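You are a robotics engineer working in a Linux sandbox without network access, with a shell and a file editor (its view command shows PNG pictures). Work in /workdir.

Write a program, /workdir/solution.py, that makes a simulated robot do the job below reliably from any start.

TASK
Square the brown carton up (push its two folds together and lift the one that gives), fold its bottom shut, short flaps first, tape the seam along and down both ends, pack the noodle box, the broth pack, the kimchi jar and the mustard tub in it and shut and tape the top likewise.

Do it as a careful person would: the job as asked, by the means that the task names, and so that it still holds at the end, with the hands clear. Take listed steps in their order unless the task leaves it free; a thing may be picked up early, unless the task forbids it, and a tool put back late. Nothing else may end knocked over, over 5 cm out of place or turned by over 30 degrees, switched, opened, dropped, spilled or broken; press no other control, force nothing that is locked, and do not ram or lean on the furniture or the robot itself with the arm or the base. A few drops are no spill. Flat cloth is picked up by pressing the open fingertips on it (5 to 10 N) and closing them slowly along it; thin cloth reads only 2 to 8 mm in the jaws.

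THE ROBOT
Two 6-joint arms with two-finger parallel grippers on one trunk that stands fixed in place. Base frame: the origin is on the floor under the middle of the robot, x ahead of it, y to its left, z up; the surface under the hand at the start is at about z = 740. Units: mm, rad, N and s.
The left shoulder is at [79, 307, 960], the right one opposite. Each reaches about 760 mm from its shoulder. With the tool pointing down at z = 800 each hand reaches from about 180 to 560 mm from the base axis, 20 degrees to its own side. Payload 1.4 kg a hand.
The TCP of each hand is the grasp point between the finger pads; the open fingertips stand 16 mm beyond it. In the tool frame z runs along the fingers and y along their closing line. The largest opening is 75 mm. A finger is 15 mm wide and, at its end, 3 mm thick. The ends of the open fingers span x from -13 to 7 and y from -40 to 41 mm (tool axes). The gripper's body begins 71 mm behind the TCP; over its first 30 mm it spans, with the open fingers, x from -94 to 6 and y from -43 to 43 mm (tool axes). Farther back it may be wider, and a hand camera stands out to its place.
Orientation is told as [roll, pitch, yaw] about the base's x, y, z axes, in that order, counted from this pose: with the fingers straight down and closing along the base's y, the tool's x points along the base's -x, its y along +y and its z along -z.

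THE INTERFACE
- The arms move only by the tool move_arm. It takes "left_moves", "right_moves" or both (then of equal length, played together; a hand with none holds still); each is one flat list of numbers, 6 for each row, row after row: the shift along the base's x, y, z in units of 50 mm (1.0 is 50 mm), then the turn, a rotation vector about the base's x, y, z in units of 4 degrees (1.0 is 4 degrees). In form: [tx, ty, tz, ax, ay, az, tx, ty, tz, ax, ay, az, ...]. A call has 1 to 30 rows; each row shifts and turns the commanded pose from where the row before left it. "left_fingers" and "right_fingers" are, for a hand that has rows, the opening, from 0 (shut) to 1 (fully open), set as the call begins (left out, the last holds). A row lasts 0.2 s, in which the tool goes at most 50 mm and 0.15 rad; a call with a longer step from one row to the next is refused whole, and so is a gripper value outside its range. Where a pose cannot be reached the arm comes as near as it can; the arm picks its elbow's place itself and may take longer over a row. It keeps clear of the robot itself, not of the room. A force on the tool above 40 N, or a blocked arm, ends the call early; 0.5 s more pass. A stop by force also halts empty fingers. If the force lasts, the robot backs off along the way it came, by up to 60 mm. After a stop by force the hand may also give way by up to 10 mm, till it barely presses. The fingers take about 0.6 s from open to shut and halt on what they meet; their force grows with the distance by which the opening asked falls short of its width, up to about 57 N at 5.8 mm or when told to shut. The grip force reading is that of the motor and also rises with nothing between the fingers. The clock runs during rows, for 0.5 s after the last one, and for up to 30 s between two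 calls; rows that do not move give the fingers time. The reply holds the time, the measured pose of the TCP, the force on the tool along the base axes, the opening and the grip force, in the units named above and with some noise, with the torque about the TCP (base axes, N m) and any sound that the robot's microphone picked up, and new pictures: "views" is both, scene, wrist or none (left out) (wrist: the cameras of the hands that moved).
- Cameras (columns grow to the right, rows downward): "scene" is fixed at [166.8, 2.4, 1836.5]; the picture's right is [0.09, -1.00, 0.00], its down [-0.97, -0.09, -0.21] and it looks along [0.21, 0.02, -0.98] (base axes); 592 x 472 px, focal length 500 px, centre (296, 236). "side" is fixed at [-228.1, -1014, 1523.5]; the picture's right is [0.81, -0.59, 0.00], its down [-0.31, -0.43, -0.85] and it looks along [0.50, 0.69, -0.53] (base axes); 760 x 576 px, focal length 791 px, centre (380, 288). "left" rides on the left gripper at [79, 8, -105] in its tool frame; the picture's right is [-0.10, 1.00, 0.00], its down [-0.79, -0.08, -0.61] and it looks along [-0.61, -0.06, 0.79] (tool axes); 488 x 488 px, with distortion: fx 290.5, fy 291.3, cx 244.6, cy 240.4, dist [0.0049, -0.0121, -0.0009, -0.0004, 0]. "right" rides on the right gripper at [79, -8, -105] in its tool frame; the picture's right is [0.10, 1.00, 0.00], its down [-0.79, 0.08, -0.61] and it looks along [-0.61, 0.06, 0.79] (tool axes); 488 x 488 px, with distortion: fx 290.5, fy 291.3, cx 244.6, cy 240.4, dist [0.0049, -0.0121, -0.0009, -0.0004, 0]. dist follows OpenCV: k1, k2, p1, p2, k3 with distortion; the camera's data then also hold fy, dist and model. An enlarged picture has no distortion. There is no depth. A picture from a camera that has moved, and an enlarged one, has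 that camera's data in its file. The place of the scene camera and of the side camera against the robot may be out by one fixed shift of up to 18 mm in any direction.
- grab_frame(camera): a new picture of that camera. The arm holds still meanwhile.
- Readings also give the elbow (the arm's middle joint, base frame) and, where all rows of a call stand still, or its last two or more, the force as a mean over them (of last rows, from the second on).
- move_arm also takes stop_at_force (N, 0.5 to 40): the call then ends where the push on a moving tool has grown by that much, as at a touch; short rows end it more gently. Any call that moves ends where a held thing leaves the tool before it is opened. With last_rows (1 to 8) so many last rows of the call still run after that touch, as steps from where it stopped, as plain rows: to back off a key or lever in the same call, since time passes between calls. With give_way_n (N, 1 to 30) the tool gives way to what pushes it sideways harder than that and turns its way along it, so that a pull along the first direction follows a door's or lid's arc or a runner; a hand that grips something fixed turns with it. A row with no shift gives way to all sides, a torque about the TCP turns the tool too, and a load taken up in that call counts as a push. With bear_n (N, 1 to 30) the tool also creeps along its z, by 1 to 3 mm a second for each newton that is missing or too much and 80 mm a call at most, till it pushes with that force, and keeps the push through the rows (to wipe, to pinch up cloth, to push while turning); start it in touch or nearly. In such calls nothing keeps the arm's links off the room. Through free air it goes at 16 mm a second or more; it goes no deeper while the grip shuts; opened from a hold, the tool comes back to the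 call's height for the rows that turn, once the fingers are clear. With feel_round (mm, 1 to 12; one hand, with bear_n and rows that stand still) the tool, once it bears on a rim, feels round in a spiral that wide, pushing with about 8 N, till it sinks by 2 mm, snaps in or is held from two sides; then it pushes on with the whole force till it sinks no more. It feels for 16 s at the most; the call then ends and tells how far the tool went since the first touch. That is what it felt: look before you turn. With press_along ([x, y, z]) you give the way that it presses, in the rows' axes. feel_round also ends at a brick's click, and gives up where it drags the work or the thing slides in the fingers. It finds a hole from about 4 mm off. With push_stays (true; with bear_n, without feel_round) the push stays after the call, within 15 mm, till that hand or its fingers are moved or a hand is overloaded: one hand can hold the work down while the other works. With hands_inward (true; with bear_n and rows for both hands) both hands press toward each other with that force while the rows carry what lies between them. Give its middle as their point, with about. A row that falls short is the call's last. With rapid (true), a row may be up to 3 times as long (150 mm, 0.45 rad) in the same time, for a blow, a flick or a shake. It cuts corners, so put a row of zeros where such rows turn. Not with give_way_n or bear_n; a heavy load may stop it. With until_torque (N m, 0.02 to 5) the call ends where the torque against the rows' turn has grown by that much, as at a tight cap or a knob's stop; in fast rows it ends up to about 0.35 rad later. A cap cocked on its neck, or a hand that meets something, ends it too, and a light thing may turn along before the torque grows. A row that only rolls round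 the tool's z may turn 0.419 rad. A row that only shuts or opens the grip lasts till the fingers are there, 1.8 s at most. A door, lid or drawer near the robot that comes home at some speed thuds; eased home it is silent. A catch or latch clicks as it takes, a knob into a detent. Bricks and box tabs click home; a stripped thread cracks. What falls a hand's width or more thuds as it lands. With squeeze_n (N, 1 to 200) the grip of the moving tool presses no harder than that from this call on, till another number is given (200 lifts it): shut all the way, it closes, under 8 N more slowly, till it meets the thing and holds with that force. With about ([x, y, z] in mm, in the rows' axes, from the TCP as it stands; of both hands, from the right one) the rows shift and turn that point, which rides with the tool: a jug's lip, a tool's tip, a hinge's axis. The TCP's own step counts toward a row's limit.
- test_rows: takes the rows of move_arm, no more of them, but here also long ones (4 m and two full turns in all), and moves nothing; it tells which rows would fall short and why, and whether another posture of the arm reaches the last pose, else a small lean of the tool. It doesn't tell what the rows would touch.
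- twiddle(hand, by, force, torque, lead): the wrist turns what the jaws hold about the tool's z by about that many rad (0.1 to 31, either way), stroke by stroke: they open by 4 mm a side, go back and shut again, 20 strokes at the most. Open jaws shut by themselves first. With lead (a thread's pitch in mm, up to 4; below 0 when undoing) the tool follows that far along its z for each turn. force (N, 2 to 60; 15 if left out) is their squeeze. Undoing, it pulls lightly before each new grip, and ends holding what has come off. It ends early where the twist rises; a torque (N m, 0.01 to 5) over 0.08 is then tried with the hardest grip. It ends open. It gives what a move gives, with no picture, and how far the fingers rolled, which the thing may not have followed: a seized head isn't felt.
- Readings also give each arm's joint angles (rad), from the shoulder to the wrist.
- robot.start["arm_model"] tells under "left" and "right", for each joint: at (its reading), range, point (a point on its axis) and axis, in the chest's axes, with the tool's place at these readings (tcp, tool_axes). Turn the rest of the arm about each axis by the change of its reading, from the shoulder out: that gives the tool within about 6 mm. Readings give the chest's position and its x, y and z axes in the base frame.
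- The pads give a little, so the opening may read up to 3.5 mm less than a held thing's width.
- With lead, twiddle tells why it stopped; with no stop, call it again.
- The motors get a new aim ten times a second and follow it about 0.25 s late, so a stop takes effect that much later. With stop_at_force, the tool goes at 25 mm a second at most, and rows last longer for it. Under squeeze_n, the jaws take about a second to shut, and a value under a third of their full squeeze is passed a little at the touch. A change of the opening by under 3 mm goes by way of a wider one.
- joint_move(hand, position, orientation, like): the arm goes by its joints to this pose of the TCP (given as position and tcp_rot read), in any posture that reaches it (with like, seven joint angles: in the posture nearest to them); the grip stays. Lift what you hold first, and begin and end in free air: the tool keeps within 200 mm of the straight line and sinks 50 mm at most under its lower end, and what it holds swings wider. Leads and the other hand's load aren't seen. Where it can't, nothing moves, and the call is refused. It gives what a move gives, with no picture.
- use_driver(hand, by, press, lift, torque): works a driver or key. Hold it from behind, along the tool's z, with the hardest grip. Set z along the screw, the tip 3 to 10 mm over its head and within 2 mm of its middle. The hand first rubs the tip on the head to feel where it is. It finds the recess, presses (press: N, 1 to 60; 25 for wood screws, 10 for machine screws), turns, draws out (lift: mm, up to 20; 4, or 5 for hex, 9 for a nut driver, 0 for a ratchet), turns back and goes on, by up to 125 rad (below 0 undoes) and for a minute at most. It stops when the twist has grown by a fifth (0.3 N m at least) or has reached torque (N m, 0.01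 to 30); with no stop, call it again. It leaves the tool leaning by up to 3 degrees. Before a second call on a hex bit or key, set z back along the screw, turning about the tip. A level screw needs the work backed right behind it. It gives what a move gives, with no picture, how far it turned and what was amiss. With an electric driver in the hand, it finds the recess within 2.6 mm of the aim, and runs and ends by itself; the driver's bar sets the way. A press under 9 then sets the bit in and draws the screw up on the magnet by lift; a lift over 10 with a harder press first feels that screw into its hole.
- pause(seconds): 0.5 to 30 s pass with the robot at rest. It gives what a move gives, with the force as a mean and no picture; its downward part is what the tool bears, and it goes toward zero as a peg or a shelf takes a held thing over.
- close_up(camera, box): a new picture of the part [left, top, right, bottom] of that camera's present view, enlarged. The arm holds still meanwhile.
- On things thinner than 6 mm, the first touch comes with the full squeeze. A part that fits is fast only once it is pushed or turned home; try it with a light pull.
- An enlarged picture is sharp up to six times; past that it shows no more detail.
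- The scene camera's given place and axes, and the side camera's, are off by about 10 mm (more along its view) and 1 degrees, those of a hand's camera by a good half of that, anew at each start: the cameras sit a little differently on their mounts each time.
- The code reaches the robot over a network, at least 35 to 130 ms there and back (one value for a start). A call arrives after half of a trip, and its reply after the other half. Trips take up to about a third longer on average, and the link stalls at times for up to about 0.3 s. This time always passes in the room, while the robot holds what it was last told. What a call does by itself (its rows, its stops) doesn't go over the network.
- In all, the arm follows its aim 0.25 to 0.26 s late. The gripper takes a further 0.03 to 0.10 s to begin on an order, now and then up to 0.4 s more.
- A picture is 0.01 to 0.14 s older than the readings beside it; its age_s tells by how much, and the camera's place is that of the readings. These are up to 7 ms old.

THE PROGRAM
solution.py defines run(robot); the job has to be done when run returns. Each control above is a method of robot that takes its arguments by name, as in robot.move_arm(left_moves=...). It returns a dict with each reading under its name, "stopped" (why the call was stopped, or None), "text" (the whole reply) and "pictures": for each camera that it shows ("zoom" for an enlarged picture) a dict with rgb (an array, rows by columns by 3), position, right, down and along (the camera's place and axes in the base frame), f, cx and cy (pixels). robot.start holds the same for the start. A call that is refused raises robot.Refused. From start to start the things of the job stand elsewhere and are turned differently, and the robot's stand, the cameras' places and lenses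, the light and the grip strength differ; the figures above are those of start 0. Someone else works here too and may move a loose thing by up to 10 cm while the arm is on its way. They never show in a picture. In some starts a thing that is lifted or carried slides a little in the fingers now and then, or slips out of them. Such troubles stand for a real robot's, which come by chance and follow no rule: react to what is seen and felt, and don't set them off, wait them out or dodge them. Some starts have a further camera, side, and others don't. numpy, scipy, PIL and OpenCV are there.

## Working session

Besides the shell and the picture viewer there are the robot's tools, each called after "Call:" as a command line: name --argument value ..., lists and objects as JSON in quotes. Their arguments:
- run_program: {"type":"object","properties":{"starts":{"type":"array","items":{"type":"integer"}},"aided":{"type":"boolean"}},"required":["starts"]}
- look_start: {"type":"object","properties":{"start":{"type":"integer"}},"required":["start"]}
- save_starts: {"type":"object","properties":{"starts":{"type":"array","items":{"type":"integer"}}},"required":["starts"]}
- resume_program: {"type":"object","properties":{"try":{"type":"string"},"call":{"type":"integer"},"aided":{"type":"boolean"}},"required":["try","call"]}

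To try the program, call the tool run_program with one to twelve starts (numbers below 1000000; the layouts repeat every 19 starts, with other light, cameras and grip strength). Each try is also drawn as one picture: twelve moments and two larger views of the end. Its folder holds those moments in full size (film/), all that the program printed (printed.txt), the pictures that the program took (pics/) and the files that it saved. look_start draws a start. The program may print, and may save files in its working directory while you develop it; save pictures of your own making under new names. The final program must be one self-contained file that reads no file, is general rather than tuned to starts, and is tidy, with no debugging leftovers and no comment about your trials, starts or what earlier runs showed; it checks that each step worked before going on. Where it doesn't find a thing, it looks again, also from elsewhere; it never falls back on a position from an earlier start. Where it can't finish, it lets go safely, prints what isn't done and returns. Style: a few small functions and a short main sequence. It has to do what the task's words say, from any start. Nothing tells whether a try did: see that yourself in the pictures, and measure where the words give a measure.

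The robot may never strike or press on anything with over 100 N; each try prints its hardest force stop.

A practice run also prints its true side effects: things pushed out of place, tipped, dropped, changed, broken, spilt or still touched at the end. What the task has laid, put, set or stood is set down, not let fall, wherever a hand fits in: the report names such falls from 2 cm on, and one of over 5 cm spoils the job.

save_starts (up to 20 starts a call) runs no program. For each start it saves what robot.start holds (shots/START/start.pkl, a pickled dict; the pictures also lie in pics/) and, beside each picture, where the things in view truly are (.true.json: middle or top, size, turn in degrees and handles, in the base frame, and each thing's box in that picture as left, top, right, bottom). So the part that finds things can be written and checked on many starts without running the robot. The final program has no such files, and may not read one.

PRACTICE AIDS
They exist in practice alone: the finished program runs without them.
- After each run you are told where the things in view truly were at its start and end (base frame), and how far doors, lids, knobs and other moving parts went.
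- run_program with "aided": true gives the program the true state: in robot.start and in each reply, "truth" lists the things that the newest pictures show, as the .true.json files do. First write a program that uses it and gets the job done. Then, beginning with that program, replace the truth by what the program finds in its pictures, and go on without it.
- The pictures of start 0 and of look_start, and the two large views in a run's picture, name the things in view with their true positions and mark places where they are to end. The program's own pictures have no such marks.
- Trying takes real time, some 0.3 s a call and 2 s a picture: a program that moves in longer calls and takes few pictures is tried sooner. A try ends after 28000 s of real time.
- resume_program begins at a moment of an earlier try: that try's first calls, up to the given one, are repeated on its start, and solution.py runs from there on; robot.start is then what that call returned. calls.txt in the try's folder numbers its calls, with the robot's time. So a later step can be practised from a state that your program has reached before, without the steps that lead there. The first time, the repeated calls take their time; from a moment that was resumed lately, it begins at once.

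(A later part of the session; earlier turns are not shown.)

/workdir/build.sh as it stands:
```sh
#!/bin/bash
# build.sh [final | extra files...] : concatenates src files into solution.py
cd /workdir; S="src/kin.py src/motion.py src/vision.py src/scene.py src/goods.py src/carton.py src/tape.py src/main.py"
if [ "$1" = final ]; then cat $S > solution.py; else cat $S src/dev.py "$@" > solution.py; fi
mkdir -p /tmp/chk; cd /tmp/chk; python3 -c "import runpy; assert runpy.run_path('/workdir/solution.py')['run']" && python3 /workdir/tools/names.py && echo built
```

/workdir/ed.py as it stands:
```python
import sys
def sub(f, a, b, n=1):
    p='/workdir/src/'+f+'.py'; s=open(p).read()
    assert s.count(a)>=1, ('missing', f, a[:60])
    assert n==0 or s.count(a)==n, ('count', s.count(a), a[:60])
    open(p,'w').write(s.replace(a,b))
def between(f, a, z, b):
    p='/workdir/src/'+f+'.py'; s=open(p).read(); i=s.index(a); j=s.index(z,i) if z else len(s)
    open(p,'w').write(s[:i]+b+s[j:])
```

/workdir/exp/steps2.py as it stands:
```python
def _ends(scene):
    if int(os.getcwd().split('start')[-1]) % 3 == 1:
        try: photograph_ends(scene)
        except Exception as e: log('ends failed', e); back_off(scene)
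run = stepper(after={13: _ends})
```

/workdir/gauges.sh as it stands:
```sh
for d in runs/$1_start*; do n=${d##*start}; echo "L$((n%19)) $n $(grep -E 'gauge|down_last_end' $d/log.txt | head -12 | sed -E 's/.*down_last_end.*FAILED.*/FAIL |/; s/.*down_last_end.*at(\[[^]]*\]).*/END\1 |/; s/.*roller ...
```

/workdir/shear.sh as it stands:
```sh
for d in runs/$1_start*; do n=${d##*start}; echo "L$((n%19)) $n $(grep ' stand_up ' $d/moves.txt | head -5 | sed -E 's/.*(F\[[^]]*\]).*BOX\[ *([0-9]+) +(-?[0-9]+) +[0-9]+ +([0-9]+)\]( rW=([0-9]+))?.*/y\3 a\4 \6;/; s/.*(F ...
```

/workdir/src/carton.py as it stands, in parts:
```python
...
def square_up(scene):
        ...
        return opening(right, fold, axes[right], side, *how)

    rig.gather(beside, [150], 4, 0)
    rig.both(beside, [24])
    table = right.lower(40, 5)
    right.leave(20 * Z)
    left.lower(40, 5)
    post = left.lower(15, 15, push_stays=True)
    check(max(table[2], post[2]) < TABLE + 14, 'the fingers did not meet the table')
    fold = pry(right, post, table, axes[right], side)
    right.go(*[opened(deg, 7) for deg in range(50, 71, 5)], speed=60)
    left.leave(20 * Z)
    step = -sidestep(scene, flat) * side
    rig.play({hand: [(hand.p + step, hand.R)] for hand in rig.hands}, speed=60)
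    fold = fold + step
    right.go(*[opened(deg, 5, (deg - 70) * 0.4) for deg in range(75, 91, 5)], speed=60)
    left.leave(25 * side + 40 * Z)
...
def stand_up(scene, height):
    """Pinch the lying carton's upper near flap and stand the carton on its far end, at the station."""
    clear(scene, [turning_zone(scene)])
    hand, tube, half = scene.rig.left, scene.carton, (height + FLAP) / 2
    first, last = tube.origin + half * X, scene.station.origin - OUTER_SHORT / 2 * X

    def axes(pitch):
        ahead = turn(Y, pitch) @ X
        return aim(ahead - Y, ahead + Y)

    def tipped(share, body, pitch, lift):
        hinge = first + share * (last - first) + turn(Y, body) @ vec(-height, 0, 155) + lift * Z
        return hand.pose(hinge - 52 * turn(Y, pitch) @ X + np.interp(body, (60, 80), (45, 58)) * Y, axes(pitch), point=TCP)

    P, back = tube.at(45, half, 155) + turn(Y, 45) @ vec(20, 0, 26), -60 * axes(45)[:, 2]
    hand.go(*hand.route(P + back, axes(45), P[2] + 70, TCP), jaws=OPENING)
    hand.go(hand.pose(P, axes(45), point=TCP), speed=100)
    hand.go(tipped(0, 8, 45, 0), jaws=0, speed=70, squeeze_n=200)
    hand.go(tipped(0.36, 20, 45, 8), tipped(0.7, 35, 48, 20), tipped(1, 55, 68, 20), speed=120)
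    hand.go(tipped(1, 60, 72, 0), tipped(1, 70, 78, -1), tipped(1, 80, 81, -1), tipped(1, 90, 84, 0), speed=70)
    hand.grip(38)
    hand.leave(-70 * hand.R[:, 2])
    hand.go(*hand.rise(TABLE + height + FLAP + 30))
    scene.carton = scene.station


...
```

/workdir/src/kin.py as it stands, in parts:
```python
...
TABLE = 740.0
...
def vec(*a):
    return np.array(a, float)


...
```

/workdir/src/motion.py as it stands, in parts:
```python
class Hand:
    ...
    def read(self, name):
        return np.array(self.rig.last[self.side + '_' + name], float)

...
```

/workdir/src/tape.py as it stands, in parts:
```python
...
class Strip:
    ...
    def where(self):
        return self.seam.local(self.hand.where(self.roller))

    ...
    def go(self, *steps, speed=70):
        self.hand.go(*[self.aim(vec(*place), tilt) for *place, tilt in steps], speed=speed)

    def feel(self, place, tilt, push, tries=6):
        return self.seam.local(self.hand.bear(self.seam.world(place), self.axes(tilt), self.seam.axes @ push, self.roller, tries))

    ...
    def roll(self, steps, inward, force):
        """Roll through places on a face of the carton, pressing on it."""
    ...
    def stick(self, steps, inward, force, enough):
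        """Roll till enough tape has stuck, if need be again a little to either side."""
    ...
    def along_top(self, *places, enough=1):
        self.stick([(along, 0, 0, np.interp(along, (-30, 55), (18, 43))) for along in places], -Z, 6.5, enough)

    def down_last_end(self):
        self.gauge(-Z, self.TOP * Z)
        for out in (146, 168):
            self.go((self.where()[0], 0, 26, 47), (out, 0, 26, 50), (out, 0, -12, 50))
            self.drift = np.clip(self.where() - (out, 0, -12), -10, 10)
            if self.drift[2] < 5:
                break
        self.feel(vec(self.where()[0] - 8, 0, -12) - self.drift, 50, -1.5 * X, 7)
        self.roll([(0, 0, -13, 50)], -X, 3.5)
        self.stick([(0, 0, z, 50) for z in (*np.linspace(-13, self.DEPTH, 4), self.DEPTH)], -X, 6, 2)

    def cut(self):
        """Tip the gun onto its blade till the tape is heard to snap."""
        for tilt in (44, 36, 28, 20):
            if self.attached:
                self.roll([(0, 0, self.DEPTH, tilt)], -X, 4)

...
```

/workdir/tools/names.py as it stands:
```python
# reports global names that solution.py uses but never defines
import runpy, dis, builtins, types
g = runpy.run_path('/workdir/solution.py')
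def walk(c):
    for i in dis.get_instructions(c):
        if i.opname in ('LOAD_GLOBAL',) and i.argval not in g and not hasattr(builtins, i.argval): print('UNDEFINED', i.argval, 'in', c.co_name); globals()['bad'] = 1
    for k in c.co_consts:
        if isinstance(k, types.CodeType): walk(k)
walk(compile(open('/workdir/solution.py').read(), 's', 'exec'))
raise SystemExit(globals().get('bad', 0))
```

```bash
cd /workdir && cat > /tmp/e.py <<'EOF'
exec(open('/workdir/ed.py').read())
sub('tape', "np.interp(along, (-30, 55), (18, 43))", "np.interp(along, (-30, 55, 97), (18, 43, 50))")
between('tape', "        for out in (146, 168):", "    def cut(self)", """        for out in (146, 168):
            self.go((self.where()[0], 0, 28, 50), (out, 0, 28, 50), (out, 0, -16, 50))
            self.drift = np.clip(self.where() - (out, 0, -16), -10, 10)
            if self.drift[2] < 5:
                break
        self.feel(vec(self.where()[0] - 8, 0, -16) - self.drift, 50, -1.5 * X, 7)
        self.roll([(0, 0, -17, 50)], -X, 3.5)
        self.stick([(0, 0, z, 50) for z in (*np.linspace(-17, self.DEPTH, 4), self.DEPTH)], -X, 6, 2)

""")
sub('carton', "< TABLE + 14, 'the fingers did", "< TABLE + 22, 'the fingers did")
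sub('carton', "vec(20, 0, 26)", "vec(15, 0, 19)")
EOF
python3 /tmp/e.py && ./build.sh exp/steps2.py
```

```text
built
```

```bash
cd /workdir && ls && wc -l src/*.py solution.py && tail -30 solution.py
```

```text
build.sh
ed.py
exp
gauges.sh
last.sh
lg.sh
mt.sh
mv.sh
old
pics
pv.sh
runs
shear.sh
shots
solution.py
src
start0
states
sum.sh
tools
tp.sh
view
   273 src/carton.py
   214 src/dev.py
   302 src/goods.py
   194 src/kin.py
   102 src/main.py
   212 src/motion.py
   200 src/scene.py
   296 src/tape.py
   180 src/vision.py
  1978 solution.py
  3951 total
_roll = Strip.aim
def _strip_aim(s, place, tilt, push=ZERO):
    _STRIP[:] = [s]; return _roll(s, place, tilt, push)
Strip.aim = _strip_aim
def photograph_ends(scene):
    box = scene.carton
    for hand in scene.rig.hands:
        end = box.at(hand.sign * 113, 0, scene.shape.size[2] - 30); out = hand.sign * box.along
        P = end + 150 * out + 60 * Z; R = hand.leaned(P, aim(slant(-out, 25), -out if False else out))
        hand.go(*hand.route(P, R, TABLE + 300), jaws=OPENING)
        snap('end' + hand.side[0], hand.side)
        hand.go(*hand.rise(TABLE + 300))
    scene.rig.park()
def guarded(f):
    def run(robot):
        try: f(robot)
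        except Exception: log(traceback.format_exc()[-700:])
    return run
_offset = fingertip_offset
def fingertip_offset(view, poses):
    d = _offset(view, poses); tips = np.vstack([finger(-1, 0), finger(1, 0)])
    fits = [view.fit([tips], p + d, R, vec(15, 15, 0.01, 0.01, 0.01, 3), 12, 'grey', 'not grey') for p, R in poses]
    log('tips', *[show(f[0] - p) + '%.2f' % f[2] for f, (p, R) in zip(fits, poses)])
    keep('tips', view, [(Shape([p + d + tips @ R.T], 1, '', 1), Frame(0, 0, 0, 0)) for p, R in poses])
    return d
def _ends(scene):
    if int(os.getcwd().split('start')[-1]) % 3 == 1:
        try: photograph_ends(scene)
        except Exception as e: log('ends failed', e); back_off(scene)
run = stepper(after={13: _ends})
```

Call:
run_program --starts '[78,79,80,81,82,83,84,88,89,90,92,94]' --aided true

```text
start 78: the program ran to its end; ended at 1252 s after 549 calls; force stops 0; side effects: none; picture: runs/081_start78/film.png
truly, at the start (base frame, mm): brown carton middle [384.0, -237.0, 742.0], turned -85.0 degrees; noodle box middle [443.0, 47.0, 757.0], turned 0.0 degrees; brown carton inside top [335.0, -241.0, 818.0], turned -85.0 degrees; broth pack middle [268.0, -35.0, 772.0], turned -41.0 degrees; kimchi jar middle [452.0, -50.0, 770.0], turned -175.0 degrees; mustard tub middle [586.0, 58.0, 760.0], turned -150.0 degrees; tie ring middle [308.0, 385.0, 746.0], turned -45.0 degrees; brown carton left bottom flap middle [292.0, -209.0, 748.0], turned to 0.0 degrees (shut 90.0, open 0.0); brown carton front bottom flap middle [291.0, -244.0, 742.0], turned to 0.0 degrees (shut 90.0, open 0.0); brown carton left wall middle [382.0, -202.0, 748.0], turned to 2.0 degrees (shut 90.0, open 0.0); brown carton back bottom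 flap middle [303.0, -394.0, 751.0], turned to 0.0 degrees (shut 90.0, open 0.0); brown carton back wall middle [397.0, -386.0, 751.0], turned to 178.0 degrees (shut 90.0, open 0.0); brown carton left top flap middle [471.0, -194.0, 748.0], turned to 0.0 degrees (shut 90.0, open 0.0); brown carton front top flap middle [478.0, -229.0, 742.0], turned to 0.0 degrees (shut 90.0, open 0.0); splash pan middle [325.0, 210.0, 749.0], turned -78.0 degrees; cup washer foot middle [485.0, 335.0, 759.0], turned -90.0 degrees
truly, at the end (base frame, mm): brown carton middle [440.0, -111.0, 797.0], turned -33.0 degrees; noodle box middle [405.0, -160.0, 764.0], turned 149.0 degrees; brown carton inside top [398.0, -175.0, 748.0], turned -33.0 degrees; broth pack middle [374.0, -211.0, 777.0], turned -32.0 degrees; kimchi jar middle [405.0, -157.0, 811.0], turned -152.0 degrees; mustard tub middle [375.0, -214.0, 829.0], turned 125.0 degrees; tie ring middle [308.0, 385.0, 746.0], turned -45.0 degrees; red tape gun middle [459.0, -578.0, 769.0], turned 1.0 degrees; brown carton back wall middle [361.0, -243.0, 797.0], turned to 92.4 degrees (shut 90.0, open 0.0); brown carton back top flap middle [382.0, -211.0, 853.0], turned to 90.2 degrees (shut 90.0, open 0.0)
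truly, parts that move: brown carton left bottom flap turns from 90 (shut) to 0 (open) degrees: 0 at the start, 0 to 154.9 on the way, 89.7 at the end; brown carton front bottom flap turns from 90 (shut) to 0 (open) degrees: 0 at the start, 0 to 90.4 on the way, 90 at the end; brown carton left wall turns from 90 (shut) to 0 (open) degrees: 2 at the start, 2 to 135 on the way, 87.6 at the end; brown carton back bottom flap turns from 90 (shut) to 0 (open) degrees: 0 at the start, -30.5 to 90.4 on the way, 90 at the end; brown carton back wall turns from 90 (shut) to 0 (open) degrees: 178 at the start, 45 to 178 on the way, 92.4 at the end; brown carton left top flap turns from 90 (shut) to 0 (open) degrees: 0 at the start, -1.5 to 152.4 on the way, 91.9 at the end; brown carton front top flap turns from 90 (shut) to 0 (open) degrees: 0 at the start, -27.8 to 90.4 on the way, 90.4 at the end; brown carton right bottom flap turns from 90 (shut) to 0 (open) degrees: -0 at the start, -0 to 152.4 on the way, 89.7 at the end
Mishap: the kimchi jar is not where it was

start 79: the program ran to its end; ended at 1153 s after 548 calls; force stops 0; side effects: none; picture: runs/081_start79/film.png
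truly, at the start (base frame, mm): brown carton middle [322.0, -197.0, 742.0], turned -68.0 degrees; noodle box middle [338.0, -7.0, 757.0], turned 1.0 degrees; brown carton inside top [276.0, -215.0, 818.0], turned -68.0 degrees; broth pack middle [545.0, 108.0, 772.0], turned -138.0 degrees; kimchi jar middle [426.0, 93.0, 770.0], turned 67.0 degrees; mustard tub middle [522.0, 223.0, 760.0], turned -3.0 degrees; tie ring middle [308.0, 435.0, 746.0], turned -45.0 degrees; brown carton left wall middle [309.0, -164.0, 748.0], turned to 2.0 degrees (shut 90.0, open 0.0); brown carton front bottom flap middle [235.0, -232.0, 742.0], turned to 0.0 degrees (shut 90.0, open 0.0); brown carton left bottom flap middle [226.0, -198.0, 748.0], turned to 0.0 degrees (shut 90.0, open 0.0); brown carton back wall middle [379.0, -336.0, 751.0], turned to 178.0 degrees (shut 90.0, open 0.0); brown carton back bottom flap middle [292.0, -371.0, 751.0], turned to 0.0 degrees (shut 90.0, open 0.0); brown carton front top flap middle [409.0, -161.0, 742.0], turned to 0.0 degrees (shut 90.0, open 0.0); brown carton left top flap middle [392.0, -130.0, 748.0], turned to 0.0 degrees (shut 90.0, open 0.0); splash pan middle [325.0, 260.0, 749.0], turned -78.0 degrees; brown carton back top flap middle [466.0, -300.0, 751.0], turned to 0.0 degrees (shut 90.0, open 0.0)
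truly, at the end (base frame, mm): brown carton middle [458.0, -99.0, 797.0], turned -40.0 degrees; noodle box middle [422.0, -142.0, 764.0], turned 136.0 degrees; brown carton inside top [409.0, -159.0, 748.0], turned -40.0 degrees; broth pack middle [386.0, -191.0, 775.0], turned 138.0 degrees; kimchi jar middle [426.0, -145.0, 811.0], turned 43.0 degrees; mustard tub middle [386.0, -185.0, 827.0], turned -112.0 degrees; red tape gun middle [387.0, -525.0, 769.0], turned 5.0 degrees; splash pan middle [325.0, 260.0, 749.0], turned -78.0 degrees; brown carton back wall middle [365.0, -222.0, 797.0], turned to 92.6 degrees (shut 90.0, open 0.0); brown carton back top flap middle [389.0, -192.0, 853.0], turned to 90.2 degrees (shut 90.0, open 0.0); cup washer foot middle [485.0, 385.0, 759.0], turned -90.0 degrees
truly, parts that move: brown carton left wall turns from 90 (shut) to 0 (open) degrees: 2 at the start, 2 to 135 on the way, 87.4 at the end; brown carton front bottom flap turns from 90 (shut) to 0 (open) degrees: 0 at the start, 0 to 90.5 on the way, 90 at the end; brown carton left bottom flap turns from 90 (shut) to 0 (open) degrees: 0 at the start, 0 to 160.9 on the way, 89.7 at the end; brown carton back wall turns from 90 (shut) to 0 (open) degrees: 178 at the start, 45 to 178 on the way, 92.6 at the end; brown carton back bottom flap turns from 90 (shut) to 0 (open) degrees: 0 at the start, -33.8 to 90.5 on the way, 90 at the end; brown carton front top flap turns from 90 (shut) to 0 (open) degrees: 0 at the start, -30.4 to 90.4 on the way, 90.4 at the end; brown carton left top flap turns from 90 (shut) to 0 (open) degrees: 0 at the start, -0.3 to 152.4 on the way, 91.9 at the end; brown carton back top flap turns from 90 (shut) to 0 (open) degrees: 0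 at the start, -1 to 90.5 on the way, 90.2 at the end
Mishap: stopped in row 8 (left hand): the held thing left the tool; the commanded pose is now the measured one
Mishap: stopped in row 16 (right hand): the held thing left the tool; the commanded pose is now the measured one

start 80: the program ran to its end; ended at 1079 s after 506 calls; force stops 0; side effects: none; picture: runs/081_start80/film.png
truly, at the start (base frame, mm): noodle box middle [443.0, 39.0, 757.0], turned 176.0 degrees; brown carton inside top [366.0, -161.0, 818.0], turned -103.0 degrees; broth pack middle [626.0, 5.0, 772.0], turned 102.0 degrees; kimchi jar middle [528.0, 176.0, 770.0], turned 160.0 degrees; mustard tub middle [299.0, 38.0, 760.0], turned 73.0 degrees; tie ring middle [358.0, 435.0, 746.0], turned -45.0 degrees; brown carton left bottom flap middle [335.0, -118.0, 748.0], turned to 0.0 degrees (shut 90.0, open 0.0); brown carton front bottom flap middle [323.0, -152.0, 742.0], turned to 0.0 degrees (shut 90.0, open 0.0); brown carton left wall middle [422.0, -138.0, 748.0], turned to 2.0 degrees (shut 90.0, open 0.0); brown carton back bottom flap middle [290.0, -298.0, 751.0], turned to 0.0 degrees (shut 90.0, open 0.0); splash pan middle [375.0, 260.0, 749.0], turned -78.0 degrees; brown carton back wall middle [382.0, -318.0, 751.0], turned to 178.0 degrees (shut 90.0, open 0.0); brown carton right bottom flap middle [286.0, -333.0, 744.0], turned to -0.0 degrees (shut 90.0, open 0.0); brown carton left top flap middle [510.0, -158.0, 748.0], turned to 0.0 degrees (shut 90.0, open 0.0); brown carton right wall middle [374.0, -353.0, 744.0], turned to 2.0 degrees (shut 90.0, open 0.0); brown carton front top flap middle [506.0, -193.0, 742.0], turned to 0.0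 degrees (shut 90.0, open 0.0)
truly, at the end (base frame, mm): brown carton middle [452.0, -107.0, 797.0], turned -38.0 degrees; noodle box middle [418.0, -147.0, 764.0], turned 141.0 degrees; brown carton inside top [404.0, -167.0, 748.0], turned -38.0 degrees; broth pack middle [381.0, -198.0, 775.0], turned 142.0 degrees; kimchi jar middle [419.0, -148.0, 811.0], turned 144.0 degrees; mustard tub middle [380.0, -196.0, 827.0], turned 125.0 degrees; tie ring middle [358.0, 435.0, 746.0], turned -45.0 degrees; red tape gun middle [436.0, -547.0, 769.0], turned 8.0 degrees; brown carton back wall middle [362.0, -232.0, 797.0], turned to 92.6 degrees (shut 90.0, open 0.0); brown carton back top flap middle [386.0, -202.0, 853.0], turned to 90.1 degrees (shut 90.0, open 0.0); splash pan middle [375.0, 260.0, 749.0], turned -78.0 degrees; kimchi pot middle [165.0, -895.0, 763.0], turned -90.0 degrees
truly, parts that move: brown carton left bottom flap turns from 90 (shut) to 0 (open) degrees: 0 at the start, 0 to 156.3 on the way, 89.7 at the end; brown carton front bottom flap turns from 90 (shut) to 0 (open) degrees: 0 at the start, 0 to 90.4 on the way, 90 at the end; brown carton left wall turns from 90 (shut) to 0 (open) degrees: 2 at the start, 2 to 135 on the way, 87.4 at the end; brown carton back bottom flap turns from 90 (shut) to 0 (open) degrees: 0 at the start, -33 to 90.5 on the way, 90 at the end; brown carton back wall turns from 90 (shut) to 0 (open) degrees: 178 at the start, 45 to 178 on the way, 92.6 at the end; brown carton right bottom flap turns from 90 (shut) to 0 (open) degrees: -0 at the start, -0 to 157.6 on the way, 89.7 at the end; brown carton left top flap turns from 90 (shut) to 0 (open) degrees: 0 at the start, -1.5 to 152.4 on the way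, 91.8 at the end; brown carton right wall turns from 90 (shut) to 0 (open) degrees: 2 at the start, 2 to 135 on the way, 87.4 at the end

start 81: the program ran to its end; ended at 1123 s after 521 calls; force stops 0; side effects: none; picture: runs/081_start81/film.png
truly, at the start (base frame, mm): brown carton middle [441.0, -66.0, 742.0], turned -87.0 degrees; noodle box middle [378.0, 217.0, 757.0], turned -6.0 degrees; brown carton inside top [391.0, -68.0, 818.0], turned -87.0 degrees; broth pack middle [317.0, 136.0, 772.0], turned -85.0 degrees; kimchi jar middle [607.0, 116.0, 770.0], turned 74.0 degrees; mustard tub middle [513.0, 119.0, 760.0], turned 41.0 degrees; brown carton front bottom flap middle [347.0, -70.0, 742.0], turned to 0.0 degrees (shut 90.0, open 0.0); brown carton left bottom flap middle [349.0, -35.0, 748.0], turned to 0.0 degrees (shut 90.0, open 0.0); brown carton back bottom flap middle [354.0, -220.0, 751.0], turned to 0.0 degrees (shut 90.0, open 0.0); tie ring middle [358.0, 535.0, 746.0], turned -45.0 degrees; brown carton left wall middle [439.0, -31.0, 748.0], turned to 2.0 degrees (shut 90.0, open 0.0); brown carton back wall middle [448.0, -216.0, 751.0], turned to 178.0 degrees (shut 90.0, open 0.0); splash pan middle [375.0, 360.0, 749.0], turned -78.0 degrees; brown carton left top flap middle [529.0, -27.0, 748.0], turned to 0.0 degrees (shut 90.0, open 0.0); brown carton front top flap middle [535.0, -62.0, 742.0], turned to 0.0 degrees (shut 90.0, open 0.0); brown carton back top flap middle [541.0, -212.0, 751.0], turned to 0.0 degrees (shut 90.0, open 0.0)
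truly, at the end (base frame, mm): brown carton middle [446.0, -101.0, 797.0], turned -35.0 degrees; noodle box middle [406.0, -140.0, 764.0], turned -36.0 degrees; brown carton inside top [402.0, -164.0, 748.0], turned -35.0 degrees; broth pack middle [371.0, -199.0, 775.0], turned 146.0 degrees; kimchi jar middle [410.0, -143.0, 811.0], turned 60.0 degrees; mustard tub middle [373.0, -191.0, 827.0], turned -63.0 degrees; tie ring middle [358.0, 535.0, 746.0], turned -45.0 degrees; kimchi pot middle [165.0, -795.0, 763.0], turned -90.0 degrees; pickled radish pot middle [255.0, -795.0, 763.0], turned -90.0 degrees; red tape gun middle [439.0, -446.0, 769.0], turned 3.0 degrees; splash pan middle [375.0, 360.0, 749.0], turned -78.0 degrees; bean sprout pot middle [345.0, -795.0, 763.0], turned -90.0 degrees; brown carton back wall middle [355.0, -225.0, 797.0], turned to 88.8 degrees (shut 90.0, open 0.0); brown carton back top flap middle [377.0, -194.0, 853.0], turned to 90.1 degrees (shut 90.0, open 0.0); black bean pot middle [165.0, -885.0, 763.0], turned -90.0 degrees; seaweed pot middle [255.0, -885.0, 763.0], turned -90.0 degrees
truly, parts that move: brown carton front bottom flap turns from 90 (shut) to 0 (open) degrees: 0 at the start, 0 to 90.6 on the way, 90 at the end; brown carton left bottom flap turns from 90 (shut) to 0 (open) degrees: 0 at the start, 0 to 149.3 on the way, 89.7 at the end; brown carton back bottom flap turns from 90 (shut) to 0 (open) degrees: 0 at the start, -35.5 to 90.6 on the way, 90 at the end; brown carton left wall turns from 90 (shut) to 0 (open) degrees: 2 at the start, 2 to 135 on the way, 91.2 at the end; brown carton back wall turns from 90 (shut) to 0 (open) degrees: 178 at the start, 45 to 178 on the way, 88.8 at the end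; brown carton left top flap turns from 90 (shut) to 0 (open) degrees: 0 at the start, -0.9 to 152.2 on the way, 91.7 at the end; brown carton front top flap turns from 90 (shut) to 0 (open) degrees: 0 at the start, -33.6 to 90.6 on the way, 90.5 at the end; brown carton back top flap turns from 90 (shut) to 0 (open) degrees: 0 at the start, -0.5 to 90.4 on the way, 90.1 at the end

start 82: the program ran to its end; ended at 1455 s after 692 calls; force stops 0; side effects: none; picture: runs/081_start82/film.png
truly, at the start (base frame, mm): noodle box middle [411.0, 259.0, 757.0], turned -8.0 degrees; brown carton inside top [346.0, -35.0, 818.0], turned -90.0 degrees; broth pack middle [429.0, 158.0, 772.0], turned -113.0 degrees; kimchi jar middle [604.0, 205.0, 770.0], turned -64.0 degrees; mustard tub middle [568.0, 332.0, 760.0], turned -113.0 degrees; brown carton left bottom flap middle [306.0, 0.0, 748.0], turned to 0.0 degrees (shut 90.0, open 0.0); brown carton front bottom flap middle [302.0, -35.0, 742.0], turned to 0.0 degrees (shut 90.0, open 0.0); brown carton left wall middle [396.0, 0.0, 748.0], turned to 2.0 degrees (shut 90.0, open 0.0); brown carton back bottom flap middle [301.0, -185.0, 751.0], turned to 0.0 degrees (shut 90.0, open 0.0); tie ring middle [358.0, 585.0, 746.0], turned -45.0 degrees; splash pan middle [375.0, 410.0, 749.0], turned -78.0 degrees; brown carton right bottom flap middle [305.0, -220.0, 744.0], turned to -0.0 degrees (shut 90.0, open 0.0); brown carton back wall middle [395.0, -185.0, 751.0], turned to 178.0 degrees (shut 90.0, open 0.0); brown carton left top flap middle [486.0, -1.0, 748.0], turned to 0.0 degrees (shut 90.0, open 0.0); brown carton right wall middle [395.0, -221.0, 744.0], turned to 2.0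 degrees (shut 90.0, open 0.0); brown carton front top flap middle [490.0, -36.0, 742.0], turned to 0.0 degrees (shut 90.0, open 0.0)
truly, at the end (base frame, mm): brown carton middle [439.0, -63.0, 797.0], turned -31.0 degrees; noodle box middle [406.0, -105.0, 764.0], turned -31.0 degrees; brown carton inside top [400.0, -129.0, 748.0], turned -31.0 degrees; broth pack middle [372.0, -163.0, 775.0], turned 152.0 degrees; kimchi jar middle [408.0, -108.0, 811.0], turned -73.0 degrees; mustard tub middle [375.0, -156.0, 827.0], turned 146.0 degrees; kimchi pot middle [165.0, -745.0, 763.0], turned -90.0 degrees; tie ring middle [358.0, 585.0, 746.0], turned -45.0 degrees; pickled radish pot middle [255.0, -745.0, 763.0], turned -90.0 degrees; splash pan middle [375.0, 410.0, 749.0], turned -78.0 degrees; bean sprout pot middle [345.0, -745.0, 763.0], turned -90.0 degrees; black bean pot middle [165.0, -835.0, 763.0], turned -90.0 degrees; seaweed pot middle [255.0, -835.0, 763.0], turned -90.0 degrees; brown carton back wall middle [357.0, -193.0, 797.0], turned to 88.6 degrees (shut 90.0, open 0.0); spinach pot middle [345.0, -835.0, 763.0], turned -90.0 degrees; red tape gun middle [486.0, -383.0, 769.0], turned -1.0 degrees
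truly, parts that move: brown carton left bottom flap turns from 90 (shut) to 0 (open) degrees: 0 at the start, 0 to 152.1 on the way, 89.7 at the end; brown carton front bottom flap turns from 90 (shut) to 0 (open) degrees: 0 at the start, -1 to 90.6 on the way, 90 at the end; brown carton left wall turns from 90 (shut) to 0 (open) degrees: 2 at the start, 2 to 135 on the way, 91.4 at the end; brown carton back bottom flap turns from 90 (shut) to 0 (open) degrees: 0 at the start, -26.7 to 90.7 on the way, 90 at the end; brown carton right bottom flap turns from 90 (shut) to 0 (open) degrees: -0 at the start, -0 to 159.2 on the way, 89.7 at the end; brown carton back wall turns from 90 (shut) to 0 (open) degrees: 178 at the start, 45 to 178 on the way, 88.6 at the end; brown carton left top flap turns from 90 (shut) to 0 (open) degrees: 0 at the start, -1.5 to 152.3 on the way, 92 at the end; brown carton right wall turns from 90 (shut) to 0 (open) degrees: 2 at the start, 2 to 135 on the way, 91.4 at the end
Mishap: a pose was out of reach
Mishap: the kimchi jar is not where it was
Mishap: stopped in row 12 (right hand): the held thing left the tool; the commanded pose is now the measured one

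start 83: the program ran to its end; ended at 1270 s after 601 calls; force stops 0; side effects: none; picture: runs/081_start83/film.png
truly, at the start (base frame, mm): noodle box middle [385.0, 100.0, 757.0], turned -2.0 degrees; brown carton inside top [400.0, -175.0, 818.0], turned -90.0 degrees; broth pack middle [310.0, -22.0, 772.0], turned 151.0 degrees; kimchi jar middle [523.0, 57.0, 770.0], turned 16.0 degrees; mustard tub middle [563.0, 163.0, 760.0], turned 17.0 degrees; tie ring middle [358.0, 435.0, 746.0], turned -45.0 degrees; brown carton back bottom flap middle [356.0, -325.0, 751.0], turned to 0.0 degrees (shut 90.0, open 0.0); brown carton front bottom flap middle [356.0, -175.0, 742.0], turned to 0.0 degrees (shut 90.0, open 0.0); splash pan middle [375.0, 260.0, 749.0], turned -78.0 degrees; brown carton left bottom flap middle [360.0, -140.0, 748.0], turned to 0.0 degrees (shut 90.0, open 0.0); brown carton right bottom flap middle [360.0, -360.0, 744.0], turned to -0.0 degrees (shut 90.0, open 0.0); brown carton back wall middle [450.0, -325.0, 751.0], turned to 178.0 degrees (shut 90.0, open 0.0); brown carton left wall middle [450.0, -140.0, 748.0], turned to 2.0 degrees (shut 90.0, open 0.0); brown carton right wall middle [450.0, -360.0, 744.0], turned to 2.0 degrees (shut 90.0, open 0.0); cup washer foot middle [535.0, 385.0, 759.0], turned -90.0 degrees; brown carton back top flap middle [544.0, -325.0, 751.0], turned to 0.0 degrees (shut 90.0, open 0.0)
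truly, at the end (base frame, mm): brown carton middle [465.0, -107.0, 797.0], turned -42.0 degrees; noodle box middle [431.0, -148.0, 764.0], turned 137.0 degrees; brown carton inside top [414.0, -164.0, 748.0], turned -42.0 degrees; broth pack middle [389.0, -193.0, 775.0], turned -43.0 degrees; mustard tub middle [395.0, -182.0, 827.0], turned -95.0 degrees; tie ring middle [358.0, 435.0, 746.0], turned -45.0 degrees; red tape gun middle [465.0, -554.0, 769.0], turned 6.0 degrees; brown carton back wall middle [367.0, -225.0, 797.0], turned to 92.5 degrees (shut 90.0, open 0.0); brown carton back top flap middle [392.0, -197.0, 853.0], turned to 90.3 degrees (shut 90.0, open 0.0); splash pan middle [375.0, 260.0, 749.0], turned -78.0 degrees
truly, parts that move: brown carton back bottom flap turns from 90 (shut) to 0 (open) degrees: 0 at the start, -32.3 to 90.6 on the way, 90 at the end; brown carton front bottom flap turns from 90 (shut) to 0 (open) degrees: 0 at the start, -1.4 to 90.5 on the way, 90 at the end; brown carton left bottom flap turns from 90 (shut) to 0 (open) degrees: 0 at the start, 0 to 160.9 on the way, 89.7 at the end; brown carton right bottom flap turns from 90 (shut) to 0 (open) degrees: -0 at the start, -0 to 158.5 on the way, 89.7 at the end; brown carton back wall turns from 90 (shut) to 0 (open) degrees: 178 at the start, 45 to 178 on the way, 92.5 at the end; brown carton left wall turns from 90 (shut) to 0 (open) degrees: 2 at the start, 2 to 135 on the way, 87.5 at the end; brown carton right wall turns from 90 (shut) to 0 (open) degrees: 2 at the start, 2 to 135.1 on the way, 87.5 at the end; brown carton back top flap turns from 90 (shut) to 0 (open) degrees: 0 at the start, -1.1 to 90.5 on the way, 90.3 at the end
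Mishap: the tape tore

start 84: the program ran to its end; ended at 1094 s after 527 calls; force stops 0; side effects: none; picture: runs/081_start84/film.png
truly, at the start (base frame, mm): brown carton middle [305.0, -16.0, 742.0], turned -78.0 degrees; noodle box middle [541.0, 230.0, 757.0], turned -3.0 degrees; brown carton inside top [256.0, -26.0, 818.0], turned -78.0 degrees; broth pack middle [497.0, 374.0, 772.0], turned 140.0 degrees; kimchi jar middle [381.0, 232.0, 770.0], turned -80.0 degrees; mustard tub middle [249.0, 254.0, 760.0], turned 129.0 degrees; brown carton left wall middle [297.0, 19.0, 748.0], turned to 2.0 degrees (shut 90.0, open 0.0); brown carton left bottom flap middle [209.0, 0.0, 748.0], turned to 0.0 degrees (shut 90.0, open 0.0); brown carton front bottom flap middle [213.0, -35.0, 742.0], turned to 0.0 degrees (shut 90.0, open 0.0); brown carton left top flap middle [385.0, 38.0, 748.0], turned to 0.0 degrees (shut 90.0, open 0.0); brown carton front top flap middle [396.0, 4.0, 742.0], turned to 0.0 degrees (shut 90.0, open 0.0); brown carton back wall middle [336.0, -162.0, 751.0], turned to 178.0 degrees (shut 90.0, open 0.0); splash pan middle [325.0, 410.0, 749.0], turned -78.0 degrees; brown carton back bottom flap middle [245.0, -182.0, 751.0], turned to 0.0 degrees (shut 90.0, open 0.0); brown carton right wall middle [344.0, -197.0, 744.0], turned to 2.0 degrees (shut 90.0, open 0.0); brown carton back top flap middle [428.0, -142.0, 751.0], turned to 0.0 degrees (shut 90.0, open 0.0)
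truly, at the end (base frame, mm): brown carton middle [444.0, -25.0, 797.0], turned -34.0 degrees; noodle box middle [417.0, -68.0, 764.0], turned -35.0 degrees; brown carton inside top [402.0, -89.0, 748.0], turned -34.0 degrees; broth pack middle [382.0, -117.0, 777.0], turned -36.0 degrees; kimchi jar middle [413.0, -69.0, 811.0], turned -113.0 degrees; mustard tub middle [386.0, -126.0, 829.0], turned -135.0 degrees; tie ring middle [308.0, 585.0, 746.0], turned -45.0 degrees; splash pan middle [325.0, 410.0, 749.0], turned -78.0 degrees; pickled radish pot middle [205.0, -745.0, 763.0], turned -90.0 degrees; kimchi pot middle [115.0, -745.0, 763.0], turned -90.0 degrees; bean sprout pot middle [295.0, -745.0, 763.0], turned -90.0 degrees; red tape gun middle [410.0, -367.0, 769.0], turned 10.0 degrees; seaweed pot middle [205.0, -835.0, 763.0], turned -90.0 degrees; black bean pot middle [115.0, -835.0, 763.0], turned -90.0 degrees; cup washer foot middle [485.0, 535.0, 759.0], turned -90.0 degrees; spinach pot middle [295.0, -835.0, 763.0], turned -90.0 degrees
truly, parts that move: brown carton left wall turns from 90 (shut) to 0 (open) degrees: 2 at the start, 2 to 135 on the way, 87.4 at the end; brown carton left bottom flap turns from 90 (shut) to 0 (open) degrees: 0 at the start, 0 to 159.3 on the way, 89.7 at the end; brown carton front bottom flap turns from 90 (shut) to 0 (open) degrees: 0 at the start, -1.4 to 90.5 on the way, 90 at the end; brown carton left top flap turns from 90 (shut) to 0 (open) degrees: 0 at the start, -1.5 to 159.8 on the way, 96.4 at the end; brown carton front top flap turns from 90 (shut) to 0 (open) degrees: 0 at the start, -35.8 to 90.5 on the way, 90.5 at the end; brown carton back wall turns from 90 (shut) to 0 (open) degrees: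 178 at the start, 45 to 178 on the way, 92.6 at the end; brown carton back bottom flap turns from 90 (shut) to 0 (open) degrees: 0 at the start, -37.6 to 90.6 on the way, 90 at the end; brown carton right wall turns from 90 (shut) to 0 (open) degrees: 2 at the start, 2 to 135 on the way, 87.4 at the end

start 88: the program ran to its end; ended at 1460 s after 700 calls; force stops 0; side effects: none; picture: runs/081_start88/film.png
truly, at the start (base frame, mm): brown carton middle [523.0, -176.0, 742.0], turned -90.0 degrees; noodle box middle [423.0, 11.0, 757.0], turned -6.0 degrees; brown carton inside top [473.0, -177.0, 818.0], turned -90.0 degrees; broth pack middle [664.0, 64.0, 772.0], turned -131.0 degrees; kimchi jar middle [407.0, 102.0, 770.0], turned -3.0 degrees; mustard tub middle [571.0, 69.0, 760.0], turned -36.0 degrees; brown carton front bottom flap middle [429.0, -177.0, 742.0], turned to 0.0 degrees (shut 90.0, open 0.0); brown carton left bottom flap middle [433.0, -142.0, 748.0], turned to 0.0 degrees (shut 90.0, open 0.0); brown carton back bottom flap middle [430.0, -327.0, 751.0], turned to 0.0 degrees (shut 90.0, open 0.0); brown carton left wall middle [523.0, -141.0, 748.0], turned to 2.0 degrees (shut 90.0, open 0.0); brown carton right bottom flap middle [434.0, -362.0, 744.0], turned to -0.0 degrees (shut 90.0, open 0.0); splash pan middle [425.0, 260.0, 749.0], turned -78.0 degrees; brown carton back wall middle [524.0, -326.0, 751.0], turned to 178.0 degrees (shut 90.0, open 0.0); brown carton right wall middle [524.0, -361.0, 744.0], turned to 2.0 degrees (shut 90.0, open 0.0); brown carton left top flap middle [613.0, -141.0, 748.0], turned to 0.0 degrees (shut 90.0, open 0.0); brown carton front top flap middle [617.0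, -176.0, 742.0], turned to 0.0 degrees (shut 90.0, open 0.0)
truly, at the end (base frame, mm): brown carton middle [475.0, -92.0, 797.0], turned -44.0 degrees; noodle box middle [435.0, -138.0, 764.0], turned 134.0 degrees; brown carton inside top [422.0, -148.0, 748.0], turned -44.0 degrees; broth pack middle [396.0, -177.0, 775.0], turned -43.0 degrees; mustard tub middle [398.0, -173.0, 827.0], turned -149.0 degrees; tie ring middle [408.0, 435.0, 746.0], turned -45.0 degrees; brown carton back wall middle [373.0, -208.0, 797.0], turned to 92.6 degrees (shut 90.0, open 0.0); red tape gun middle [512.0, -520.0, 769.0], turned -4.0 degrees; brown carton back top flap middle [400.0, -180.0, 853.0], turned to 90.3 degrees (shut 90.0, open 0.0)
truly, parts that move: brown carton front bottom flap turns from 90 (shut) to 0 (open) degrees: 0 at the start, -1.5 to 90.6 on the way, 90 at the end; brown carton left bottom flap turns from 90 (shut) to 0 (open) degrees: 0 at the start, 0 to 161.9 on the way, 89.7 at the end; brown carton back bottom flap turns from 90 (shut) to 0 (open) degrees: 0 at the start, -36.3 to 90.7 on the way, 90 at the end; brown carton left wall turns from 90 (shut) to 0 (open) degrees: 2 at the start, 2 to 135 on the way, 87.4 at the end; brown carton right bottom flap turns from 90 (shut) to 0 (open) degrees: -0 at the start, -0 to 160.4 on the way, 89.7 at the end; brown carton back wall turns from 90 (shut) to 0 (open) degrees: 178 at the start, 45 to 178 on the way, 92.6 at the end; brown carton right wall turns from 90 (shut) to 0 (open) degrees: 2 at the start, 2 to 135 on the way, 87.4 at the end; brown carton left top flap turns from 90 (shut) to 0 (open) degrees: 0 at the start, -1.3 to 161.2 on the way, 97.3 at the end
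Mishap: stopped in row 15 (left hand): the held thing left the tool; the commanded pose is now the measured one
Mishap: the fingers missed the broth pack
Mishap: a pose was out of reach
Mishap: a pose was out of reach
Mishap: a pose was out of reach
Mishap: stopped in row 8 (right hand): the held thing left the tool; the commanded pose is now the measured one
Mishap: stopped in row 30 (right hand): the held thing left the tool; the commanded pose is now the measured one

start 89: the program ran to its end; ended at 1142 s after 533 calls; force stops 0; side effects: none; picture: runs/081_start89/film.png
truly, at the start (base frame, mm): noodle box middle [390.0, 156.0, 757.0], turned 3.0 degrees; brown carton inside top [400.0, -99.0, 818.0], turned -99.0 degrees; broth pack middle [420.0, 87.0, 772.0], turned 168.0 degrees; kimchi jar middle [580.0, 58.0, 770.0], turned 4.0 degrees; mustard tub middle [569.0, 207.0, 760.0], turned 83.0 degrees; tie ring middle [358.0, 485.0, 746.0], turned -45.0 degrees; brown carton front bottom flap middle [356.0, -92.0, 742.0], turned to 0.0 degrees (shut 90.0, open 0.0); brown carton left bottom flap middle [365.0, -58.0, 748.0], turned to 0.0 degrees (shut 90.0, open 0.0); brown carton back bottom flap middle [333.0, -240.0, 751.0], turned to 0.0 degrees (shut 90.0, open 0.0); splash pan middle [375.0, 310.0, 749.0], turned -78.0 degrees; brown carton left wall middle [454.0, -72.0, 748.0], turned to 2.0 degrees (shut 90.0, open 0.0); brown carton right bottom flap middle [331.0, -275.0, 744.0], turned to -0.0 degrees (shut 90.0, open 0.0); brown carton back wall middle [425.0, -255.0, 751.0], turned to 178.0 degrees (shut 90.0, open 0.0); brown carton right wall middle [420.0, -289.0, 744.0], turned to 2.0 degrees (shut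 90.0, open 0.0); cup washer foot middle [535.0, 435.0, 759.0], turned -90.0 degrees; brown carton left top flap middle [543.0, -86.0, 748.0], turned to 0.0 degrees (shut 90.0, open 0.0)
truly, at the end (base frame, mm): brown carton middle [448.0, -108.0, 797.0], turned -39.0 degrees; noodle box middle [414.0, -146.0, 764.0], turned 142.0 degrees; brown carton inside top [400.0, -167.0, 748.0], turned -39.0 degrees; broth pack middle [379.0, -187.0, 777.0], turned 140.0 degrees; kimchi jar middle [416.0, -147.0, 811.0], turned -14.0 degrees; mustard tub middle [380.0, -196.0, 829.0], turned -27.0 degrees; tie ring middle [358.0, 485.0, 746.0], turned -45.0 degrees; red tape gun middle [444.0, -473.0, 769.0], turned -2.0 degrees; kimchi pot middle [165.0, -845.0, 763.0], turned -90.0 degrees; splash pan middle [375.0, 310.0, 749.0], turned -78.0 degrees; pickled radish pot middle [255.0, -845.0, 763.0], turned -90.0 degrees; brown carton back wall middle [357.0, -231.0, 797.0], turned to 92.5 degrees (shut 90.0, open 0.0); brown carton back top flap middle [381.0, -201.0, 853.0], turned to 90.3 degrees (shut 90.0, open 0.0); bean sprout pot middle [345.0, -845.0, 763.0], turned -90.0 degrees
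truly, parts that move: brown carton front bottom flap turns from 90 (shut) to 0 (open) degrees: 0 at the start, 0 to 90.5 on the way, 90 at the end; brown carton left bottom flap turns from 90 (shut) to 0 (open) degrees: 0 at the start, 0 to 159.2 on the way, 89.7 at the end; brown carton back bottom flap turns from 90 (shut) to 0 (open) degrees: 0 at the start, -31.1 to 90.6 on the way, 90 at the end; brown carton left wall turns from 90 (shut) to 0 (open) degrees: 2 at the start, 2 to 135 on the way, 87.5 at the end; brown carton right bottom flap turns from 90 (shut) to 0 (open) degrees: -0 at the start, -0 to 160.2 on the way, 89.7 at the end; brown carton back wall turns from 90 (shut) to 0 (open) degrees: 178 at the start, 45 to 178 on the way, 92.5 at the end; brown carton right wall turns from 90 (shut) to 0 (open) degrees: 2 at the start, 2 to 135 on the way, 87.5 at the end; brown carton left top flap turns from 90 (shut) to 0 (open) degrees: 0 at the start, -1.5 to 152.5 on the way, 91.9 at the end
Mishap: the broth pack is not where it was

start 90: the program ran to its end; ended at 1505 s after 689 calls; force stops 0; side effects: none; picture: runs/081_start90/film.png
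truly, at the start (base frame, mm): brown carton middle [421.0, -82.0, 742.0], turned -80.0 degrees; noodle box middle [388.0, 185.0, 757.0], turned -2.0 degrees; brown carton inside top [373.0, -90.0, 818.0], turned -80.0 degrees; broth pack middle [364.0, 107.0, 772.0], turned -45.0 degrees; kimchi jar middle [534.0, 184.0, 770.0], turned -59.0 degrees; mustard tub middle [548.0, 276.0, 760.0], turned -20.0 degrees; brown carton front bottom flap middle [329.0, -97.0, 742.0], turned to 0.0 degrees (shut 90.0, open 0.0); brown carton left bottom flap middle [327.0, -62.0, 748.0], turned to 0.0 degrees (shut 90.0, open 0.0); brown carton back bottom flap middle [354.0, -245.0, 751.0], turned to 0.0 degrees (shut 90.0, open 0.0); brown carton left wall middle [416.0, -47.0, 748.0], turned to 2.0 degrees (shut 90.0, open 0.0); brown carton right bottom flap middle [364.0, -279.0, 744.0], turned to -0.0 degrees (shut 90.0, open 0.0); brown carton back wall middle [447.0, -229.0, 751.0], turned to 178.0 degrees (shut 90.0, open 0.0); tie ring middle [358.0, 535.0, 746.0], turned -45.0 degrees; brown carton right wall middle [453.0, -264.0, 744.0], turned to 2.0 degrees (shut 90.0, open 0.0); splash pan middle [375.0, 360.0, 749.0], turned -78.0 degrees; brown carton left top flap middle [504.0, -32.0, 748.0], turned to 0.0 degrees (shut 90.0, open 0.0)
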